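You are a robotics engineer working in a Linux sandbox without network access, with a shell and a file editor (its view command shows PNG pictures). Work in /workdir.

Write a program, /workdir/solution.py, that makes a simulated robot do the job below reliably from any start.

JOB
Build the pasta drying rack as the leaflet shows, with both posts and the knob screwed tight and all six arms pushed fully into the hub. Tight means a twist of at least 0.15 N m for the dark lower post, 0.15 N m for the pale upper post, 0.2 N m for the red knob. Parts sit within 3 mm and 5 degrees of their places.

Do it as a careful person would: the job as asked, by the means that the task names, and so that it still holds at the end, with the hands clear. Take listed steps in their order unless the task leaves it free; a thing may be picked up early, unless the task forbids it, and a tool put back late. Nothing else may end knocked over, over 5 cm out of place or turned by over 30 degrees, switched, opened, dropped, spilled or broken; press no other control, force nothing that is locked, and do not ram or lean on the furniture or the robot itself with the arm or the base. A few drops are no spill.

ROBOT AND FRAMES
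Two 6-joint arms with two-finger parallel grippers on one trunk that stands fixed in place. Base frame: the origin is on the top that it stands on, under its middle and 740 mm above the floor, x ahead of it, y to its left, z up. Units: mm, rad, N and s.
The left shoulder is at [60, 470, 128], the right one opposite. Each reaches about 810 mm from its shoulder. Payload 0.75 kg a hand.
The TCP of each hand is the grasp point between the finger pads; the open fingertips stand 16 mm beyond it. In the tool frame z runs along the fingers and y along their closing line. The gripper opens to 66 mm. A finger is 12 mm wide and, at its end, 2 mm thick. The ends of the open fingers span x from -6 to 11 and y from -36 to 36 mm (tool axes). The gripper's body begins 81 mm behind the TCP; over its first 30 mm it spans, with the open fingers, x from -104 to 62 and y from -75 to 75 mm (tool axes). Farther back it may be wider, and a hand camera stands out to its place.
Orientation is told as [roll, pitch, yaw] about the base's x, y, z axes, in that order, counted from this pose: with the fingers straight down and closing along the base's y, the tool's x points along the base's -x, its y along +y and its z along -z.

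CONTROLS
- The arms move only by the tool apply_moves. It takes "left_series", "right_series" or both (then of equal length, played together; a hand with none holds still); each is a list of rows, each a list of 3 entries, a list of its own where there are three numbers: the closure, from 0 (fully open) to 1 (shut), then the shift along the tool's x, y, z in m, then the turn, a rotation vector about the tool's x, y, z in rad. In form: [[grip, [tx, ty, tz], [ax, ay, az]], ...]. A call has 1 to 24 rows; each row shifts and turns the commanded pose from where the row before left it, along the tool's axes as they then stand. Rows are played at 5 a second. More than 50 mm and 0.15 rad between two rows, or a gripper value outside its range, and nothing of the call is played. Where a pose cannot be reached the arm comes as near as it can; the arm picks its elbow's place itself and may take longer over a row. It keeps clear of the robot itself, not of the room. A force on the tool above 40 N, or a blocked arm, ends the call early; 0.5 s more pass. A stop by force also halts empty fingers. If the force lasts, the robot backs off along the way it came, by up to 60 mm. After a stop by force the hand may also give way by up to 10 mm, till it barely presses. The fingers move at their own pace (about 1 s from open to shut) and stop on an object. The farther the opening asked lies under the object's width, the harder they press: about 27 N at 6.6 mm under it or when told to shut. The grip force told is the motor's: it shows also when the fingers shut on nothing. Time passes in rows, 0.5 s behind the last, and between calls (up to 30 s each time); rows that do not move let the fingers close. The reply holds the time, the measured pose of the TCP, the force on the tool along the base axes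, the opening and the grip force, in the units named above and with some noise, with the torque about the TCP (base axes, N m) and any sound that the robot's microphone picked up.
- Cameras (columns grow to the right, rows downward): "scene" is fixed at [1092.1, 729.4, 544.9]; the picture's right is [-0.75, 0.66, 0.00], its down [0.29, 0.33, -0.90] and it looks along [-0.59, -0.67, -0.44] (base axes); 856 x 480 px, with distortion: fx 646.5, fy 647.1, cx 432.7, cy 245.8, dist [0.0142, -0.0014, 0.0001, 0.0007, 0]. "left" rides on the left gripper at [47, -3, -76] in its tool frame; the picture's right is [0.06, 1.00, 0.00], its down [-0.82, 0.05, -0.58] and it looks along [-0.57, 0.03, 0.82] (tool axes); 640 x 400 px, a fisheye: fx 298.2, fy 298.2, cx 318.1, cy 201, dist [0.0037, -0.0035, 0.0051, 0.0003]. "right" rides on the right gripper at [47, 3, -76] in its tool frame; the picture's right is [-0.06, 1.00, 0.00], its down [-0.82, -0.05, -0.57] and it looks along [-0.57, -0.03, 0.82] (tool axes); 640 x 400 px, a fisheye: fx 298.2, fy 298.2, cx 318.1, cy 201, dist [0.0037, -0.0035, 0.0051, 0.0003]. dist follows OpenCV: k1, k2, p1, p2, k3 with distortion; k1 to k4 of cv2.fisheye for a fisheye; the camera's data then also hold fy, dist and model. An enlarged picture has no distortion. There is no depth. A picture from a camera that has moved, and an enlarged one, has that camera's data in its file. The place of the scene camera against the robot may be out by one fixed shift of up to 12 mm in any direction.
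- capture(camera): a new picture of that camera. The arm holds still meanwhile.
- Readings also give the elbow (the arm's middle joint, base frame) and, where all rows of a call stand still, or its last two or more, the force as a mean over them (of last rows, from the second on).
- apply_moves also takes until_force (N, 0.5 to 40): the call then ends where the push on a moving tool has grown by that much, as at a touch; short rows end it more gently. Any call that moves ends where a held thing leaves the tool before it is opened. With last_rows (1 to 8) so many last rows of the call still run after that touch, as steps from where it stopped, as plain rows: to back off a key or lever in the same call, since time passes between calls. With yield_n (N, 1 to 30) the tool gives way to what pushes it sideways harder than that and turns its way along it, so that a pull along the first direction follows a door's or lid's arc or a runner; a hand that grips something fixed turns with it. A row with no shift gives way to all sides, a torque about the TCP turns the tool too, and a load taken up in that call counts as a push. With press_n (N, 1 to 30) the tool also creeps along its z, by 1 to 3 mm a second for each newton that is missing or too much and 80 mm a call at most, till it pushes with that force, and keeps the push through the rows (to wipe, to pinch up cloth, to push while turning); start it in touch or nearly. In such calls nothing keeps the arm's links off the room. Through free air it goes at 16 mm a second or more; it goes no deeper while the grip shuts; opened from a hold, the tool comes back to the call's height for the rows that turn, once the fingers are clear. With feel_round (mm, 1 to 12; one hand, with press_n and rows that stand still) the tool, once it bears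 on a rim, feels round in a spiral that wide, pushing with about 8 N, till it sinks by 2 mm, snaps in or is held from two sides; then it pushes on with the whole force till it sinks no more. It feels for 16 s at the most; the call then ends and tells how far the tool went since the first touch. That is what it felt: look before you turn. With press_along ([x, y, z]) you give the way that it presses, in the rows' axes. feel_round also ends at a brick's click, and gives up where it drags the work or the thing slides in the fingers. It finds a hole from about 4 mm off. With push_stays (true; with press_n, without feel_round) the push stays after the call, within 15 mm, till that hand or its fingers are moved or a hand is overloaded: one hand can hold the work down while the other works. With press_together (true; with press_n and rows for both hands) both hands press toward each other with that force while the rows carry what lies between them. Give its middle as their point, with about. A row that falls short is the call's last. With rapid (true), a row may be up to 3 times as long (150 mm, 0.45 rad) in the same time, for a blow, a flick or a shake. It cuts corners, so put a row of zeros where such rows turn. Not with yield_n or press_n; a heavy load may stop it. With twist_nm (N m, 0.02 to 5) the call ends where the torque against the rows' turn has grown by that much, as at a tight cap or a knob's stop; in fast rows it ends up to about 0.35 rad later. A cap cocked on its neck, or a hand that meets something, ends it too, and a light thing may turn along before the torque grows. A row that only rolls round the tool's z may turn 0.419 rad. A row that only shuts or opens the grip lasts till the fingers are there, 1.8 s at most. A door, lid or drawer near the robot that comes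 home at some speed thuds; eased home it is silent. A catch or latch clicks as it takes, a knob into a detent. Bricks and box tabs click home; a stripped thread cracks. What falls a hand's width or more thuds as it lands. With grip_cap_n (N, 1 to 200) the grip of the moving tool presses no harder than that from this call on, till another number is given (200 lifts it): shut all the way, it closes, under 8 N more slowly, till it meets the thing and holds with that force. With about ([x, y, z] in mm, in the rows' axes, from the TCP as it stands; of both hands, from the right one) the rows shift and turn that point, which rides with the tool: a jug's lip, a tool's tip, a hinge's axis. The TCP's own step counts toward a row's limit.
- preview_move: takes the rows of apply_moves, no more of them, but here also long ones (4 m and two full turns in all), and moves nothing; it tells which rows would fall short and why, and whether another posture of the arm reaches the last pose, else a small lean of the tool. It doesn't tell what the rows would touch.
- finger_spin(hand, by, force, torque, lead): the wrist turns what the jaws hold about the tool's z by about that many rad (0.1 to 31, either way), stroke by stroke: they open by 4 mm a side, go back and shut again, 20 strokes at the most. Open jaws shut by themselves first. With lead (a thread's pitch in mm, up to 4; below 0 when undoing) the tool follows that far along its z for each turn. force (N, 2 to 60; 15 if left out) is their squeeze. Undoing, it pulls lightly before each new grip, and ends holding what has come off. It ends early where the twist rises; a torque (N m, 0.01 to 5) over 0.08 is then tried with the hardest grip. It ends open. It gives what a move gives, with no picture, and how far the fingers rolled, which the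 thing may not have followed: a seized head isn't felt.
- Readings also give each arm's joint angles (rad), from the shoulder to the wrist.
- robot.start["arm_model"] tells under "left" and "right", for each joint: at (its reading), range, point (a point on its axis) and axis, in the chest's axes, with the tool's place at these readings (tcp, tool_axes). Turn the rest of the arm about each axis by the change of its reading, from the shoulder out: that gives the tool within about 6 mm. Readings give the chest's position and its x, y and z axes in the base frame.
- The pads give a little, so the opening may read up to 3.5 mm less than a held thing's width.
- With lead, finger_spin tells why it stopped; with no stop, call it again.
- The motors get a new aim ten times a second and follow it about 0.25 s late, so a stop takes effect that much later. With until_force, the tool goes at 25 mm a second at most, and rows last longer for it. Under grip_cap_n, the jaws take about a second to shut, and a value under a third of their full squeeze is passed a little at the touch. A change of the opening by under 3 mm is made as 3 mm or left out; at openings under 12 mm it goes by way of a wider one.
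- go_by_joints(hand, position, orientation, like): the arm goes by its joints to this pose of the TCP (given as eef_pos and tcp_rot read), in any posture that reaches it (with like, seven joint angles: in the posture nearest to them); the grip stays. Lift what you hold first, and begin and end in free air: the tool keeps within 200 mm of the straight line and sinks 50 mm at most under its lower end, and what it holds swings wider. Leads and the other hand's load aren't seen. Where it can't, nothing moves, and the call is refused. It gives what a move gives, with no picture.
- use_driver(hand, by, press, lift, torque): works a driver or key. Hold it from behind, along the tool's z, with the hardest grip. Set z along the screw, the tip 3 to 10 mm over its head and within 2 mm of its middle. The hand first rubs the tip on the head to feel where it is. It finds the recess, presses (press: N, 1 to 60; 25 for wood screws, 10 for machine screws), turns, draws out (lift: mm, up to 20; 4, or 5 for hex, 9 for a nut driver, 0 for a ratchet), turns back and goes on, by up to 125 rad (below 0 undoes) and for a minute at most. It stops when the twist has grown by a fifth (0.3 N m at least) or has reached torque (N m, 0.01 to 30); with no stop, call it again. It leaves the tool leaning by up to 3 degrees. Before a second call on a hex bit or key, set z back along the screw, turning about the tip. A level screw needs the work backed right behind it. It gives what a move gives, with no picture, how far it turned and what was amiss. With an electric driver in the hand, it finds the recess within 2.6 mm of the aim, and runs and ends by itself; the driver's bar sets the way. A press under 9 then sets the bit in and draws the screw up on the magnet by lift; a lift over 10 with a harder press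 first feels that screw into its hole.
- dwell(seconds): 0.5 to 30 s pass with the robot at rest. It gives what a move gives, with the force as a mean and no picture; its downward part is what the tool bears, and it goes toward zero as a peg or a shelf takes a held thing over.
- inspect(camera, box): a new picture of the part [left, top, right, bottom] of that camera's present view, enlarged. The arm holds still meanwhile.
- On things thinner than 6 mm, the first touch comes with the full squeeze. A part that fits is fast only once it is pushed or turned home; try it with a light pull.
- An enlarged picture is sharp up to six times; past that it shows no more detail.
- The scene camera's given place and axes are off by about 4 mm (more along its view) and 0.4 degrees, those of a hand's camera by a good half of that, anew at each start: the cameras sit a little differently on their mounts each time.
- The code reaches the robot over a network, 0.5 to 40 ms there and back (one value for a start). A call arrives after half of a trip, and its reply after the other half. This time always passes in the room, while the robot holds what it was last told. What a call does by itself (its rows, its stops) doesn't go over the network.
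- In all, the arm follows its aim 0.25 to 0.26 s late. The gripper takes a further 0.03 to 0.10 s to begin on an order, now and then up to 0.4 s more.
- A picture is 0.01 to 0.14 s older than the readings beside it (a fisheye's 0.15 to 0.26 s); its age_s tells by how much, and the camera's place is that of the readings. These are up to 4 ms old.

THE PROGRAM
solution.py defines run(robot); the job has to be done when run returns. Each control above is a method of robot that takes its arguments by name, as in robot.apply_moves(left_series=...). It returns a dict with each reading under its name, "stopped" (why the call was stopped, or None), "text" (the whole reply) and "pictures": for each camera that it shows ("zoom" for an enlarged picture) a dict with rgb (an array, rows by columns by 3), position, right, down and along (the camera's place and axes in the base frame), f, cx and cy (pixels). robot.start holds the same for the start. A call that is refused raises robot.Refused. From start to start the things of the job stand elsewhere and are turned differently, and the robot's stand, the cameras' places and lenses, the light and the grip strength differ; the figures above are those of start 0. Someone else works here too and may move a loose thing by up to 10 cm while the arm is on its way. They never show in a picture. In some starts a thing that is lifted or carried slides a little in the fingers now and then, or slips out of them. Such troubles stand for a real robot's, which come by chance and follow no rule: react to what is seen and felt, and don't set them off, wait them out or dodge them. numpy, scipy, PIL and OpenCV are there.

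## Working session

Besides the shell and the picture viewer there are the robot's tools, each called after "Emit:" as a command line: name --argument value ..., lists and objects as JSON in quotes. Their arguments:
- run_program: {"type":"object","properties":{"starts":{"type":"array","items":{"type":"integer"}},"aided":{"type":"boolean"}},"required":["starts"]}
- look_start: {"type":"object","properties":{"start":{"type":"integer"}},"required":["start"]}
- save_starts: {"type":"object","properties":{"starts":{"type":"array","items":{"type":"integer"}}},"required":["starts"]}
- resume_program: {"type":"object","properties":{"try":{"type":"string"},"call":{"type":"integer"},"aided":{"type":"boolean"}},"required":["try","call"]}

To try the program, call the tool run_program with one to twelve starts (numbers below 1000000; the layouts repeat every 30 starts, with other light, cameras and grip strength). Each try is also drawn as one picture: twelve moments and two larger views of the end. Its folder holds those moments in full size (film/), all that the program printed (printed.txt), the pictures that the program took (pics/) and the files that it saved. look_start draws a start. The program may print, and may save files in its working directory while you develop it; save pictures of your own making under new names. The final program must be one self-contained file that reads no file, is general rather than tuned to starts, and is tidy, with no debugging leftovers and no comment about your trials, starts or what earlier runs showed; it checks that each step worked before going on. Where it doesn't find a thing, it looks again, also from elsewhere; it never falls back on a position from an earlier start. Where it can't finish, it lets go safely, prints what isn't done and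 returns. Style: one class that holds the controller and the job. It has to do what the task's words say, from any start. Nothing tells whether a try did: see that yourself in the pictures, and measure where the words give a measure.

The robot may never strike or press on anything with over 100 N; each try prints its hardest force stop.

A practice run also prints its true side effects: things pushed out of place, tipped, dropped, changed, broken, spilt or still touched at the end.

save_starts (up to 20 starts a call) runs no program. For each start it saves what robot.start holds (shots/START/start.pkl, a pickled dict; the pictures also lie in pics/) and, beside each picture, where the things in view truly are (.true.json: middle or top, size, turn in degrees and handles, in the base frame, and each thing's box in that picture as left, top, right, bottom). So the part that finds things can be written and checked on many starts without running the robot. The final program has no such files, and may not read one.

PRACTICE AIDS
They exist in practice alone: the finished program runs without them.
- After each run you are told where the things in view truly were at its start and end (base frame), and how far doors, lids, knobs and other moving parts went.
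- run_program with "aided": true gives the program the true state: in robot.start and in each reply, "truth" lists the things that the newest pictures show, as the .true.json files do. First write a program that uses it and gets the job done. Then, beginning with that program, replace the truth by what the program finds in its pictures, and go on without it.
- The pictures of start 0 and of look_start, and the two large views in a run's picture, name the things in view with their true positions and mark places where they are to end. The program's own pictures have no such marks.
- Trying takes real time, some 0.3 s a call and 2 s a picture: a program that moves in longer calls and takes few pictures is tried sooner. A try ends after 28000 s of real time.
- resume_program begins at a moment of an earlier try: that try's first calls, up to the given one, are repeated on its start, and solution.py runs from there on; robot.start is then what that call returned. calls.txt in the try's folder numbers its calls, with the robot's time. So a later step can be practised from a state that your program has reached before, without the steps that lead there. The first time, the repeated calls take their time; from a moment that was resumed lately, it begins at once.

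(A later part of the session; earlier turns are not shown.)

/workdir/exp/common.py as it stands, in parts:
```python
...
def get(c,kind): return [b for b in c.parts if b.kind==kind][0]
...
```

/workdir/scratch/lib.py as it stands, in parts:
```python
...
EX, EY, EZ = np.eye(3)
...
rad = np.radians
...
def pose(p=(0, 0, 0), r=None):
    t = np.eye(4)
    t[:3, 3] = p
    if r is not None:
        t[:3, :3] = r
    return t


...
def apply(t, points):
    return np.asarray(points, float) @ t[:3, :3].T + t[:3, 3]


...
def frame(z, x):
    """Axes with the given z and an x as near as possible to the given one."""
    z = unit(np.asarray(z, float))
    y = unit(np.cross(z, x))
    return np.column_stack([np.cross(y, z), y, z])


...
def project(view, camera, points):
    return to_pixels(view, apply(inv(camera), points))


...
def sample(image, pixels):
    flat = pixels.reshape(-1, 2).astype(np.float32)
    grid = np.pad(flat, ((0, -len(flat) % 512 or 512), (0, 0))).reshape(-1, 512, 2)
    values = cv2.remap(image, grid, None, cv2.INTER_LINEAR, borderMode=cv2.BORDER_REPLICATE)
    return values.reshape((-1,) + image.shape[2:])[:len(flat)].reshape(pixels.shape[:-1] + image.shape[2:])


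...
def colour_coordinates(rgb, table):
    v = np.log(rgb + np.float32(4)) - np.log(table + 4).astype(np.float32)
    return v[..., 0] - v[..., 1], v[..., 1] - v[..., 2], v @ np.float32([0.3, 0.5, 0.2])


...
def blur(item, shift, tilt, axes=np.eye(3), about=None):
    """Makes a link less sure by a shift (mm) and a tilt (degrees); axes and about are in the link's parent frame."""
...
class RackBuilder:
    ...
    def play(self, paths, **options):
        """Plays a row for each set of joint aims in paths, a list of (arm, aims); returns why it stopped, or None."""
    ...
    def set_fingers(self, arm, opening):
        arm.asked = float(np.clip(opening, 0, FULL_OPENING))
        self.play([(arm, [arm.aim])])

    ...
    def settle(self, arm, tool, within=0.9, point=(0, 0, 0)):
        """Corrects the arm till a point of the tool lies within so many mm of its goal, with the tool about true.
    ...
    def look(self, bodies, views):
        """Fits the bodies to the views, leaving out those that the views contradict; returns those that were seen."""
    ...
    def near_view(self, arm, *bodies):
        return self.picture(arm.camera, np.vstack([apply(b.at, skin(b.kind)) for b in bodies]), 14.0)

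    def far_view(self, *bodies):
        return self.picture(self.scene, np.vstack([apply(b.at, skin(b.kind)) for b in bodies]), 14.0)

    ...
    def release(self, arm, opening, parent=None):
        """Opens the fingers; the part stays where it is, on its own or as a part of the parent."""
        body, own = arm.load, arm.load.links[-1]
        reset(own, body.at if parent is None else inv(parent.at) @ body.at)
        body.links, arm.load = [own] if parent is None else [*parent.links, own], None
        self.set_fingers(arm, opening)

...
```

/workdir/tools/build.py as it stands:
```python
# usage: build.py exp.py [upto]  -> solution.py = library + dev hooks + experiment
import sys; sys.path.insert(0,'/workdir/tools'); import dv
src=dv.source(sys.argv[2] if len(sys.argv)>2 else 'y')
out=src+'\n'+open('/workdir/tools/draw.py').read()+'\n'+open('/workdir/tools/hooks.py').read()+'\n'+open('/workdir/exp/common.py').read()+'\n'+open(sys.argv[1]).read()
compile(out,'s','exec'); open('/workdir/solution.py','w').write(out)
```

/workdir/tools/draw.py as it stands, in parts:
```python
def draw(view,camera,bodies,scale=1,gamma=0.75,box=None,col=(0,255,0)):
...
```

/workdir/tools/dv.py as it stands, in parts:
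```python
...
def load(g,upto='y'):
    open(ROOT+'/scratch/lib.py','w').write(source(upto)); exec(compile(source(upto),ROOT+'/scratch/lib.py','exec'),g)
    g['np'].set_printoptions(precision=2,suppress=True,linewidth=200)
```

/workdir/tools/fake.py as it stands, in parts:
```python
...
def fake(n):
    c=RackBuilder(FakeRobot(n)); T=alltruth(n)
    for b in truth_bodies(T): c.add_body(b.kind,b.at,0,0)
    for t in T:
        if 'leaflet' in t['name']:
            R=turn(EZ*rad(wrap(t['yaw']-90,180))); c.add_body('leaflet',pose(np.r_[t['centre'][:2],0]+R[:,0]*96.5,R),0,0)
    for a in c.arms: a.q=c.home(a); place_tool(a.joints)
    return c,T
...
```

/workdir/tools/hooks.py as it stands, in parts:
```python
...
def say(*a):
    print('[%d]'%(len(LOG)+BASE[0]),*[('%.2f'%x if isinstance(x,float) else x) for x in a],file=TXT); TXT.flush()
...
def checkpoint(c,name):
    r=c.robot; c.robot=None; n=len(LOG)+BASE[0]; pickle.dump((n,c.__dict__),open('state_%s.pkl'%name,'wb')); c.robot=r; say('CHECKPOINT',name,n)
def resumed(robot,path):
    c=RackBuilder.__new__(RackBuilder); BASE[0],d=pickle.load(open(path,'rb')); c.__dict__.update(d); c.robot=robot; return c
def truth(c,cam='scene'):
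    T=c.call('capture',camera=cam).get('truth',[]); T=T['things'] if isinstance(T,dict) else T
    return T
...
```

```bash
cd /workdir; cat runs/012_start15/log.txt; tail -3 runs/012_start15/calls.txt; python3 -c "
import pickle; L=pickle.load(open('runs/012_start15/log.pkl','rb')); print(L[-4]['text'][:1500])"
```

```text
[49] hover bottom [-0.32 -0.22 41.43] axis [0.04 0.04] q6 -2.55 F [ 8.4 10.   3.2] T [-0.34  0.16  0.02] 28.50
[51]   look 0.3s dark+[[172/251]/[163/169]][ 0.2 -0.2  0.2] foot+[[83/92]/[107/117]][ 0.  -0.1  0. ] tool 0.1 0.3
[51] seen bottom [-0.17 -0.31 41.58] axis [0.01 0.07] q6 -2.55 F [ 8.4 10.   3.2] T [-0.34  0.16  0.02] 28.50
[53] settled bottom [ 0.01 -0.11 41.53] axis [-0.05  0.01] q6 -2.55 F [ 2.9  3.5 -1.2] T [-0.06 -0.04  0.03] 28.50
[54] down 38 bottom [ 0.69  0.24 39.66] axis [-0.05 -0.15] q6 -2.55 F [-3.1 -4.5 -3.3] T [ 0.32 -0.14  0.03] 28.50
[55] down 35 bottom [-0.49  0.28 35.74] axis [ 0.04 -0.03] q6 -2.55 F [-3.4 -3.8 -4.2] T [ 0.22 -0.29 -0.06] 28.50
[56] down 32 bottom [ 0.65  0.96 33.78] axis [-0.19 -0.18] q6 -2.55 F [7.  9.1 4.1] T [-0.34  0.12  0.01] 28.50
[57] down 29 bottom [-0.02  0.55 29.12] axis [ 0.11 -0.22] q6 -2.55 F [-2.4 -5.1 -5.7] T [ 0.45 -0.16  0.07] 28.50
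[58] down 26 bottom [ 0.72  0.21 29.08] axis [-0.15 -0.05] q6 -2.54 F [1.6 1.2 0.8] T [0.16 0.07 0.01] 28.50
[59] down 23 bottom [ 1.85  1.62 28.18] axis [-0.48 -0.49] q6 -2.54 F [5.1 5.5 4.7] T [-0.11 -0.13  0.  ] 28.20
[60] down 20 bottom [ 1.67  2.11 28.04] axis [-0.52 -0.73] q6 -2.54 F [4.6 4.  5.9] T [-0.16  0.14  0.01] 28.20
[62]   look 0.3s dark+[[171/251]/[159/168]][-2.  -1.8  1.7] foot+[[49/62]/[167/191]][-0. -0. -0.] tool 0.0 0.1
[62] seen bottom [-0.29  0.38 29.76] axis [0.66 0.31] q6 -2.54 F [4.6 4.  5.9] T [-0.16  0.14  0.01] 28.20
[64] [([396.0, -66.0, 86.0], -105.0, 1, [29.0, 142.0])] [([396.0, -67.0, 19.0], -178.0, 0, [0.0, 37.0])]
[64] CHECKPOINT seated 64
[65] turn None bottom [-1.52  1.86 29.21] axis [ 1.05 -1.06] q6 -1.66 F [3.5 3.7 8.2] T [-0.27  0.24  0.05] 27.90
[66] [([396.0, -66.0, 85.0], -156.0, 0, [29.0, 142.0])]
[67] turn None bottom [-0.57  3.17 29.2 ] axis [ 0.12 -2.17] q6 -0.76 F [-5.9 -7.9  0. ] T [ 0.13 -0.3   0.06] 27.90
[68] [([396.0, -66.0, 85.0], 152.0, 0, [29.0, 142.0])]
[69] turn None bottom [ 1.38  3.52 28.51] axis [-1.48 -2.13] q6 0.14 F [-13.4 -17.   -4.6] T [ 0.13 -0.42  0.06] 27.90
[70] [([396.0, -66.0, 85.0], 101.0, 0, [29.0, 142.0])]
[71] turn None bottom [ 2.56  1.64 28.35] axis [-2.48 -0.77] q6 1.04 F [-7.  -7.4 -2.9] T [-0.46  0.15  0.06] 27.90
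[72] [([396.0, -66.0, 85.0], 49.0, 0, [29.0, 142.0])]
[73] turn None bottom [ 2.04 -0.74 28.38] axis [-2.08  0.79] q6 1.95 F [-5.5 -6.8 -4.1] T [-0.44  0.34  0.07] 27.90
[74] [([396.0, -67.0, 85.0], -3.0, 0, [28.0, 142.0])]
[75] turn None bottom [ 1.09 -0.86 27.54] axis [-0.66  1.16] q6 2.84 F [-7.1 -9.3 -6.2] T [ 0.31 -0.26  0.05] 27.90
[76] [([396.0, -66.0, 85.0], -55.0, 0, [28.0, 141.0])]
[78]   look 0.3s dark+[[189/250]/[154/163]][-1.   1.2  1.1] foot+[[31/44]/[171/190]][-0.1  0.  -0. ] tool 0.0 0.6
[78] seen bottom [ 0.2   0.29 28.66] axis [-0.03  0.11] q6 2.84 F [-7.1 -9.3 -6.2] T [ 0.31 -0.26  0.05] 27.90
[78] CHECKPOINT turned 78
[78] real 53.13
76 100.5 s capture
77 100.5 s inspect
78 100.6 s inspect
time_s: 100.5
left_eef_pos: [288.9, 519.5, 253.2]
left_tcp_rot: [0.002, -0.194, 0.002]
left_ft_force: [-0.2, 0.1, 0.2]
left_torque: [0.0, 0.03, 0.04]
left_opening: 66.0
left_grasp_force: 0.0
left_joint angles: [-0.251, -0.534, 0.0, 1.997, 0.045, 1.492, -0.25]
left_elbow: [-38.0, 444.9, 417.0]
right_eef_pos: [395.0, -61.2, 122.5]
right_tcp_rot: [0.033, 0.035, -1.949]
right_ft_force: [-7.1, -9.3, -6.2]
right_torque: [0.31, -0.26, 0.05]
right_opening: 27.9
right_grasp_force: 28.2
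right_joint angles: [0.892, 0.609, 0.0, 1.023, -0.021, 1.466, 2.843]
right_elbow: [197.9, -298.1, 340.0]
right joints allow a turn about the tool's z of: [0.175, -5.76]
chest position: [-0.0, -0.1, 128.0]
chest axes: [[1.0, 0.0, 0.0], [0.0, 1.0, 0.0], [0.0, 0.0, 1.0]]
```

```bash
cd /workdir
cat > exp/e10.py <<'E'
OVERLAY=True
def main(robot):
    c=resumed(robot,'/workdir/runs/012_start15/state_turned.pkl'); a=c.right; foot=get(c,'foot'); dark=get(c,'dark')
    def rel(*w): say(*w,'tool',a.joints.at[:3,3]-foot.at[:3,3],'axis',a.joints.at[:2,2]*57.3,'q6 %.3f lag %.3f'%(a.q[5],a.aim[5]-a.q[5]),'F',a.force,'T',a.torque,a.opening)
    def yaws():
        T=truth(c); return [(t['name'][:4],t['yaw'],t['centre']) for t in T if 'dark' in t['name'] or 'foot' in t['name']]
    c.release(a,50,foot); rel('open')
    def spin(to,step,**kw):
        n=int(abs(to-a.aim[5])/step)+1; return c.play([(a,[np.r_[a.aim[:5],x] for x in np.linspace(a.aim[5],to,n+1)[1:]])],**kw)
    for k in range(5):
        spin(-2.8,0.4); 
        blur(dark.links[-1],(0.2,0.2,1.5),(0.3,0.3,0)); c.look([dark,foot],[c.near_view(a,dark),c.far_view(dark)]); say('gap',dark.links[-1].at[:3,3],dark.links[-1].at[:2,2]*57.3)
        c.settle(a,pose(apply(dark.at,[0,0,94]),frame(-EZ,a.joints.at[:3,0])),0.7); rel('back')
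        c.set_fingers(a,0); rel('shut'); checkpoint(c,'stroke%d'%k)
        if dark.links[-1].at[2,3]>25.4:
            r=spin(2.8,0.4); rel('turned',r); say(yaws())
        else:
            for to in np.arange(-2.4,2.81,0.4):
                r=spin(to,0.1); rel('step',r); say(yaws())
            c.set_fingers(a,50); break
        c.set_fingers(a,50)
    blur(dark.links[-1],(0.2,0.2,1.5),(0.3,0.3,0)); c.look([dark,foot],[c.near_view(a,dark),c.far_view(dark)]); say('gap',dark.links[-1].at[:3,3]); checkpoint(c,'end')
E
python3 tools/build.py exp/e10.py
```

```text
(no output)
```

Emit:
resume_program --try "012_start15" --call 78 --aided true

```text
start 15: the program ran to its end; ended at 179 s after 74 calls; force stops 0; side effects: none; picture: runs/013_start15/film.png
truly, at the start (base frame, mm): marble foot middle [396.0, -67.0, 19.0], turned -178.0 degrees; six-sided hub middle [428.0, -303.0, 23.0], turned 78.0 degrees; wooden arm middle [504.0, 207.0, 23.0], turned 103.0 degrees; wooden arm middle [498.0, -364.0, 23.0], turned 78.0 degrees; wooden arm middle [553.0, 218.0, 23.0], turned 103.0 degrees; wooden arm middle [546.0, -374.0, 23.0], turned 78.0 degrees; wooden arm middle [602.0, 230.0, 23.0], turned 103.0 degrees; wooden arm middle [595.0, -384.0, 23.0], turned 78.0 degrees; dark lower post middle [402.0, -399.0, 62.0], turned 78.0 degrees; pale upper post middle [408.0, 275.0, 20.0], turned 7.0 degrees; red knob middle [301.0, 235.0, 17.0], turned -145.0 degrees; pasta drying rack leaflet middle [185.0, -38.0, 133.0], turned 93.0 degrees; blue parts tray middle [508.0, 207.0, 12.0], turned 103.0 degrees; blue parts tray middle [501.0, -364.0, 12.0], turned 78.0 degrees; red tape gun middle [378.0, 265.0, -221.0], turned -180.0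 degrees
truly, at the end (base frame, mm): marble foot middle [394.0, -65.0, 19.0], turned 104.0 degrees; six-sided hub middle [428.0, -303.0, 23.0], turned 78.0 degrees; wooden arm middle [504.0, 207.0, 23.0], turned 103.0 degrees; wooden arm middle [498.0, -364.0, 23.0], turned 78.0 degrees; wooden arm middle [553.0, 218.0, 23.0], turned 103.0 degrees; wooden arm middle [546.0, -374.0, 23.0], turned 78.0 degrees; wooden arm middle [602.0, 230.0, 23.0], turned 103.0 degrees; wooden arm middle [595.0, -384.0, 23.0], turned 78.0 degrees; dark lower post middle [394.0, -65.0, 81.0], turned 163.0 degrees; pale upper post middle [408.0, 275.0, 20.0], turned 7.0 degrees; red knob middle [301.0, 235.0, 17.0], turned -145.0 degrees; pasta drying rack leaflet middle [185.0, -38.0, 133.0], turned 93.0 degrees; blue parts tray middle [508.0, 207.0, 12.0], turned 103.0 degrees; blue parts tray middle [501.0, -364.0, 12.0], turned 78.0 degrees; brown carton back wall middle [378.0, 35.0, -239.0], turned to 178.0 degrees (shut 90.0, open 0.0); brown carton left wall middle [378.0, -165.0, -242.0], turned to 2.0 degrees (shut 90.0, open 0.0)
truly, parts that move: brown carton back wall turns from 90 (shut) to 0 (open) degrees: 178 at the start, 178 to 178 on the way, 178 at the end; brown carton left wall turns from 90 (shut) to 0 (open) degrees: 2 at the start, 2 to 2 on the way, 2 at the end
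```

```bash
cd /workdir; cat runs/013_start15/log.txt
```

```text
[79] open tool [ -0.08   0.57 121.59] axis [0.73 0.65] q6 2.855 lag -0.001 F [-5.63 -7.02 -3.05] T [ 0.25 -0.07  0.05] 49.90
[82]   look 0.4s dark+[[185/251]/[182/185]][-0.1  0.1  0. ] foot+[[45/55]/[172/194]][-0.   0.1 -0. ] tool 0.0 0.6
[82] gap [-0.05 -0.3  28.7 ] [ 0.09 -0.2 ]
[89] back tool [ -0.13  -0.03 122.93] axis [-0.23 -0.06] q6 -2.799 lag 0.005 F [-3.1 -4.  -0.2] T [-0.2   0.04 -0.01] 49.90
[90] shut tool [ -0.27   0.18 122.96] axis [-0.19 -0.07] q6 -2.798 lag 0.004 F [-1.92 -2.71  0.19] T [0.01 0.11 0.  ] 28.50
[90] CHECKPOINT stroke0 90
[91] turned None tool [ -0.28   0.41 122.06] axis [-0.2  -0.07] q6 2.782 lag 0.018 F [4.1 6.  5.6] T [-0.23  0.22  0.02] 28.50
[92] [('marb', -179.0, [396.0, -66.0, 19.0]), ('dark', -15.0, [396.0, -66.0, 83.0])]
[96]   look 0.4s dark+[[178/250]/[177/185]][-0.1  0.  -1.1] foot+[[59/65]/[165/193]][0. 0. 0.] tool 0.0 0.4
[96] gap [ 0.02 -0.31 27.56] [ 0.05 -0.22]
[101] back tool [  0.06   0.36 121.45] axis [-0.13 -0.02] q6 -2.798 lag 0.002 F [3.7 4.4 1.2] T [-0.11 -0.06  0.01] 50.50
[102] shut tool [ -0.06   0.32 121.44] axis [-0.23  0.02] q6 -2.798 lag 0.002 F [-0.88 -1.56  0.06] T [ 0.17 -0.29  0.01] 28.50
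[102] CHECKPOINT stroke1 102
[103] turned None tool [ -0.71   0.18 120.32] axis [-0.28 -0.23] q6 2.781 lag 0.019 F [-2.5 -3.7  0.1] T [ 0.01 -0.12  0.04] 28.50
[104] [('marb', -179.0, [396.0, -66.0, 19.0]), ('dark', 25.0, [396.0, -66.0, 82.0])]
[108]   look 0.3s dark+[[188/253]/[183/185]][-0.1 -0.1 -1.1] foot+[[58/65]/[157/193]][ 0.  0. -0.] tool 0.0 0.6
[108] gap [ 0.13 -0.2  26.45] [ 0.1  -0.19]
[108] back tool [ -0.43   0.36 120.22] axis [-0.25 -0.05] q6 -2.788 lag -0.012 F [-6.8 -7.8 -5.8] T [ 0.3  -0.15  0.  ] 50.50
[109] shut tool [ -0.21   0.46 120.57] axis [-0.26  0.01] q6 -2.805 lag 0.005 F [2.76 3.49 1.13] T [-0.26  0.05  0.  ] 28.20
[109] CHECKPOINT stroke2 109
[110] turned None tool [ -0.72   0.81 119.56] axis [-0.27 -0.08] q6 2.782 lag 0.018 F [-3.9 -5.  -0.7] T [ 0.08 -0.23  0.05] 28.20
[111] [('marb', -179.0, [396.0, -66.0, 19.0]), ('dark', 64.0, [396.0, -66.0, 81.0])]
[115]   look 0.3s dark+[[199/255]/[184/185]][-0.   0.1 -1.2] foot+[[58/66]/[160/189]][-0.  0.  0.] tool 0.0 0.5
[115] gap [ 0.14 -0.24 25.26] [ 0.12 -0.19]
[120] back tool [ -0.14   0.43 119.92] axis [0.02 0.03] q6 -2.789 lag -0.001 F [5.  6.8 2.6] T [-0.17  0.   -0.02] 50.20
[121] shut tool [ -0.07   0.32 119.92] axis [-0.08  0.11] q6 -2.789 lag -0.000 F [2.94 4.18 1.51] T [ 0.02 -0.17  0.02] 28.20
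[121] CHECKPOINT stroke3 121
[122] step None tool [  0.05   0.21 119.86] axis [-0.07  0.09] q6 -2.416 lag 0.016 F [-0.5 -1.   0.4] T [ 0.26 -0.18  0.05] 28.20
[123] [('marb', -179.0, [396.0, -66.0, 19.0]), ('dark', 42.0, [396.0, -66.0, 81.0])]
[124] step None tool [  0.01  -0.15 119.91] axis [-0.03  0.05] q6 -2.008 lag 0.008 F [-2.1 -3.1  0. ] T [ 0.33 -0.31  0.05] 28.20
[125] [('marb', -179.0, [396.0, -66.0, 19.0]), ('dark', 19.0, [396.0, -66.0, 81.0])]
[126] step None tool [ -0.16  -0.27 119.74] axis [-0.07 -0.01] q6 -1.608 lag 0.008 F [-7.5 -9.4 -1.7] T [ 0.43 -0.34  0.07] 28.20
[127] [('marb', -179.0, [396.0, -66.0, 19.0]), ('dark', -4.0, [396.0, -66.0, 81.0])]
[128] step None tool [ -0.19  -0.29 119.71] axis [-0.06  0.  ] q6 -1.212 lag 0.012 F [-4.7 -7.3 -0.2] T [ 0.29 -0.35  0.07] 28.20
[129] [('marb', -179.0, [396.0, -66.0, 19.0]), ('dark', -26.0, [396.0, -66.0, 81.0])]
[130] step None tool [ -0.49  -0.13 119.65] axis [-0.04 -0.04] q6 -0.812 lag 0.012 F [-1.4 -2.5  0.1] T [ 0.29 -0.28  0.06] 28.20
[131] [('marb', -179.0, [396.0, -66.0, 19.0]), ('dark', -49.0, [396.0, -66.0, 81.0])]
[132] step None tool [ -0.78  -0.23 119.66] axis [-0.1 -0.1] q6 -0.412 lag 0.012 F [3.  3.2 1.8] T [ 0.07 -0.02  0.07] 28.20
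[133] [('marb', -179.0, [396.0, -66.0, 19.0]), ('dark', -72.0, [396.0, -66.0, 81.0])]
[134] step None tool [ -0.98  -0.09 119.44] axis [-0.12 -0.11] q6 -0.014 lag 0.014 F [4.8 5.4 1.8] T [-0.23  0.14  0.08] 28.20
[135] [('marb', -179.0, [396.0, -66.0, 19.0]), ('dark', -95.0, [396.0, -66.0, 81.0])]
[136] step None tool [ -1.23  -0.23 119.18] axis [-0.14 -0.16] q6 0.373 lag 0.027 F [4.4 6.5 1. ] T [-0.27  0.21  0.33] 28.20
[137] [('marb', -179.0, [396.0, -66.0, 19.0]), ('dark', -116.0, [396.0, -66.0, 81.0])]
[138] step None tool [ -1.38   0.06 118.74] axis [-0.17 -0.05] q6 0.770 lag 0.030 F [4.4 6.1 0.5] T [-0.25  0.2   0.37] 28.50
[139] [('marb', 170.0, [395.0, -66.0, 19.0]), ('dark', -131.0, [395.0, -66.0, 81.0])]
[140] step None tool [ -1.39  -0.   118.35] axis [-0.21 -0.08] q6 1.166 lag 0.034 F [2.7 5.1 0.3] T [-0.13  0.06  0.39] 28.20
[141] [('marb', 165.0, [396.0, -66.0, 19.0]), ('dark', -137.0, [396.0, -66.0, 81.0])]
[142] step None tool [ -1.77  -0.16 117.9 ] axis [-0.28 -0.13] q6 1.578 lag 0.022 F [-4.9 -5.7 -2.3] T [ 0.13 -0.1   0.2 ] 28.20
[143] [('marb', 145.0, [395.0, -67.0, 19.0]), ('dark', -156.0, [395.0, -67.0, 81.0])]
[144] step None tool [ -1.9   -0.12 117.36] axis [-0.31 -0.27] q6 1.976 lag 0.024 F [ -9.9 -13.9  -4.2] T [ 0.43 -0.3   0.29] 27.90
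[145] [('marb', 130.0, [394.0, -67.0, 19.0]), ('dark', -171.0, [394.0, -67.0, 81.0])]
[146] step None tool [ -2.5    0.45 117.32] axis [-0.39 -0.19] q6 2.372 lag 0.028 F [-7.7 -9.4 -2.5] T [ 0.24 -0.34  0.33] 27.90
[147] [('marb', 120.0, [394.0, -65.0, 19.0]), ('dark', 179.0, [394.0, -65.0, 81.0])]
[148] step None tool [ -2.04   0.28 116.99] axis [-0.35 -0.24] q6 2.772 lag 0.028 F [1.9 2.2 0.7] T [-0.06 -0.07  0.31] 27.90
[149] [('marb', 104.0, [394.0, -65.0, 19.0]), ('dark', 162.0, [394.0, -65.0, 81.0])]
[152]   look 0.3s dark+[[187/253]/[180/184]][-0.5  0.5 -0.6] foot+[[55/61]/[113/175]][-0. -0.  0.] tool 0.0 1.2
[152] gap [ 0.53 -0.79 24.69]
[152] CHECKPOINT end 152
[152] real 106.45
```

```bash
cd /workdir
cat > scratch/l1.py <<'E'
import sys; sys.path.insert(0,'/workdir/tools'); import dv; dv.load(globals()); exec(open('tools/draw.py').read()); exec(open('tools/fake.py').read())
ims=[]
for n in (0,4,7,12,15,19):
    c,T=fake(n); L=get(c,'leaflet'); v=c.scene.lens; 
    up=np.array([-np.sin(rad(27)),0,np.cos(rad(27))])*297
    P=apply(L.at,np.array([[0,-210,0],[0,210,0],[0,210,0]+up,[0,-210,0]+up,[-193,210,0],[-193,-210,0]])); px=project(v,v.told,P)
    im=cv2.resize(v.rgb[:,:,::-1],None,fx=2,fy=2,interpolation=cv2.INTER_CUBIC)
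    for u in (px+0.5)*2-0.5: cv2.circle(im,tuple(u.round().astype(int)),3,(0,0,255),1)
    m=((px[:4].mean(0))*2).astype(int); x0=np.clip(m[0]-300,0,1712-600); y0=np.clip(m[1]-250,0,960-520); ims.append(im[y0:y0+520,x0:x0+600])
    g=np.mgrid[-200:200:3,0.03:0.97:0.01].reshape(2,-1).T; Q=apply(L.at,g[:,:1]*EY+g[:,1:]*up); rgb=sample(v.rgb,project(v,v.told,Q)).astype(float)
    a,b,y=colour_coordinates(rgb,c.scene.table); k=y>np.percentile(y,55); print(n,c.scene.table,np.median(rgb[k],0),[np.median(x[k]).round(3) for x in (a,b,y)],[np.std(x[k]).round(3) for x in (a,b,y)])
cv2.imwrite('scratch/m.png',np.vstack([np.hstack(ims[:3]),np.hstack(ims[3:])]))
E
python3 scratch/l1.py
```

```text
0 [219. 202. 164.] [255. 255. 238.] [np.float64(-0.079), np.float64(-0.14), np.float64(0.231)] [np.float64(0.003), np.float64(0.017), np.float64(0.004)]
4 [180. 165. 136.] [227. 215. 195.] [np.float64(-0.031), np.float64(-0.092), np.float64(0.267)] [np.float64(0.009), np.float64(0.011), np.float64(0.02)]
7 [192. 175. 144.] [248. 236. 215.] [np.float64(-0.042), np.float64(-0.094), np.float64(0.301)] [np.float64(0.006), np.float64(0.007), np.float64(0.014)]
12 [179. 164. 132.] [215. 204. 183.] [np.float64(-0.037), np.float64(-0.101), np.float64(0.225)] [np.float64(0.01), np.float64(0.012), np.float64(0.048)]
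15 [200. 185. 154.] [240. 230. 210.] [np.float64(-0.038), np.float64(-0.088), np.float64(0.221)] [np.float64(0.01), np.float64(0.013), np.float64(0.04)]
19 [177. 173. 143.] [218. 222. 203.] [np.float64(-0.044), np.float64(-0.099), np.float64(0.252)] [np.float64(0.009), np.float64(0.009), np.float64(0.019)]
```

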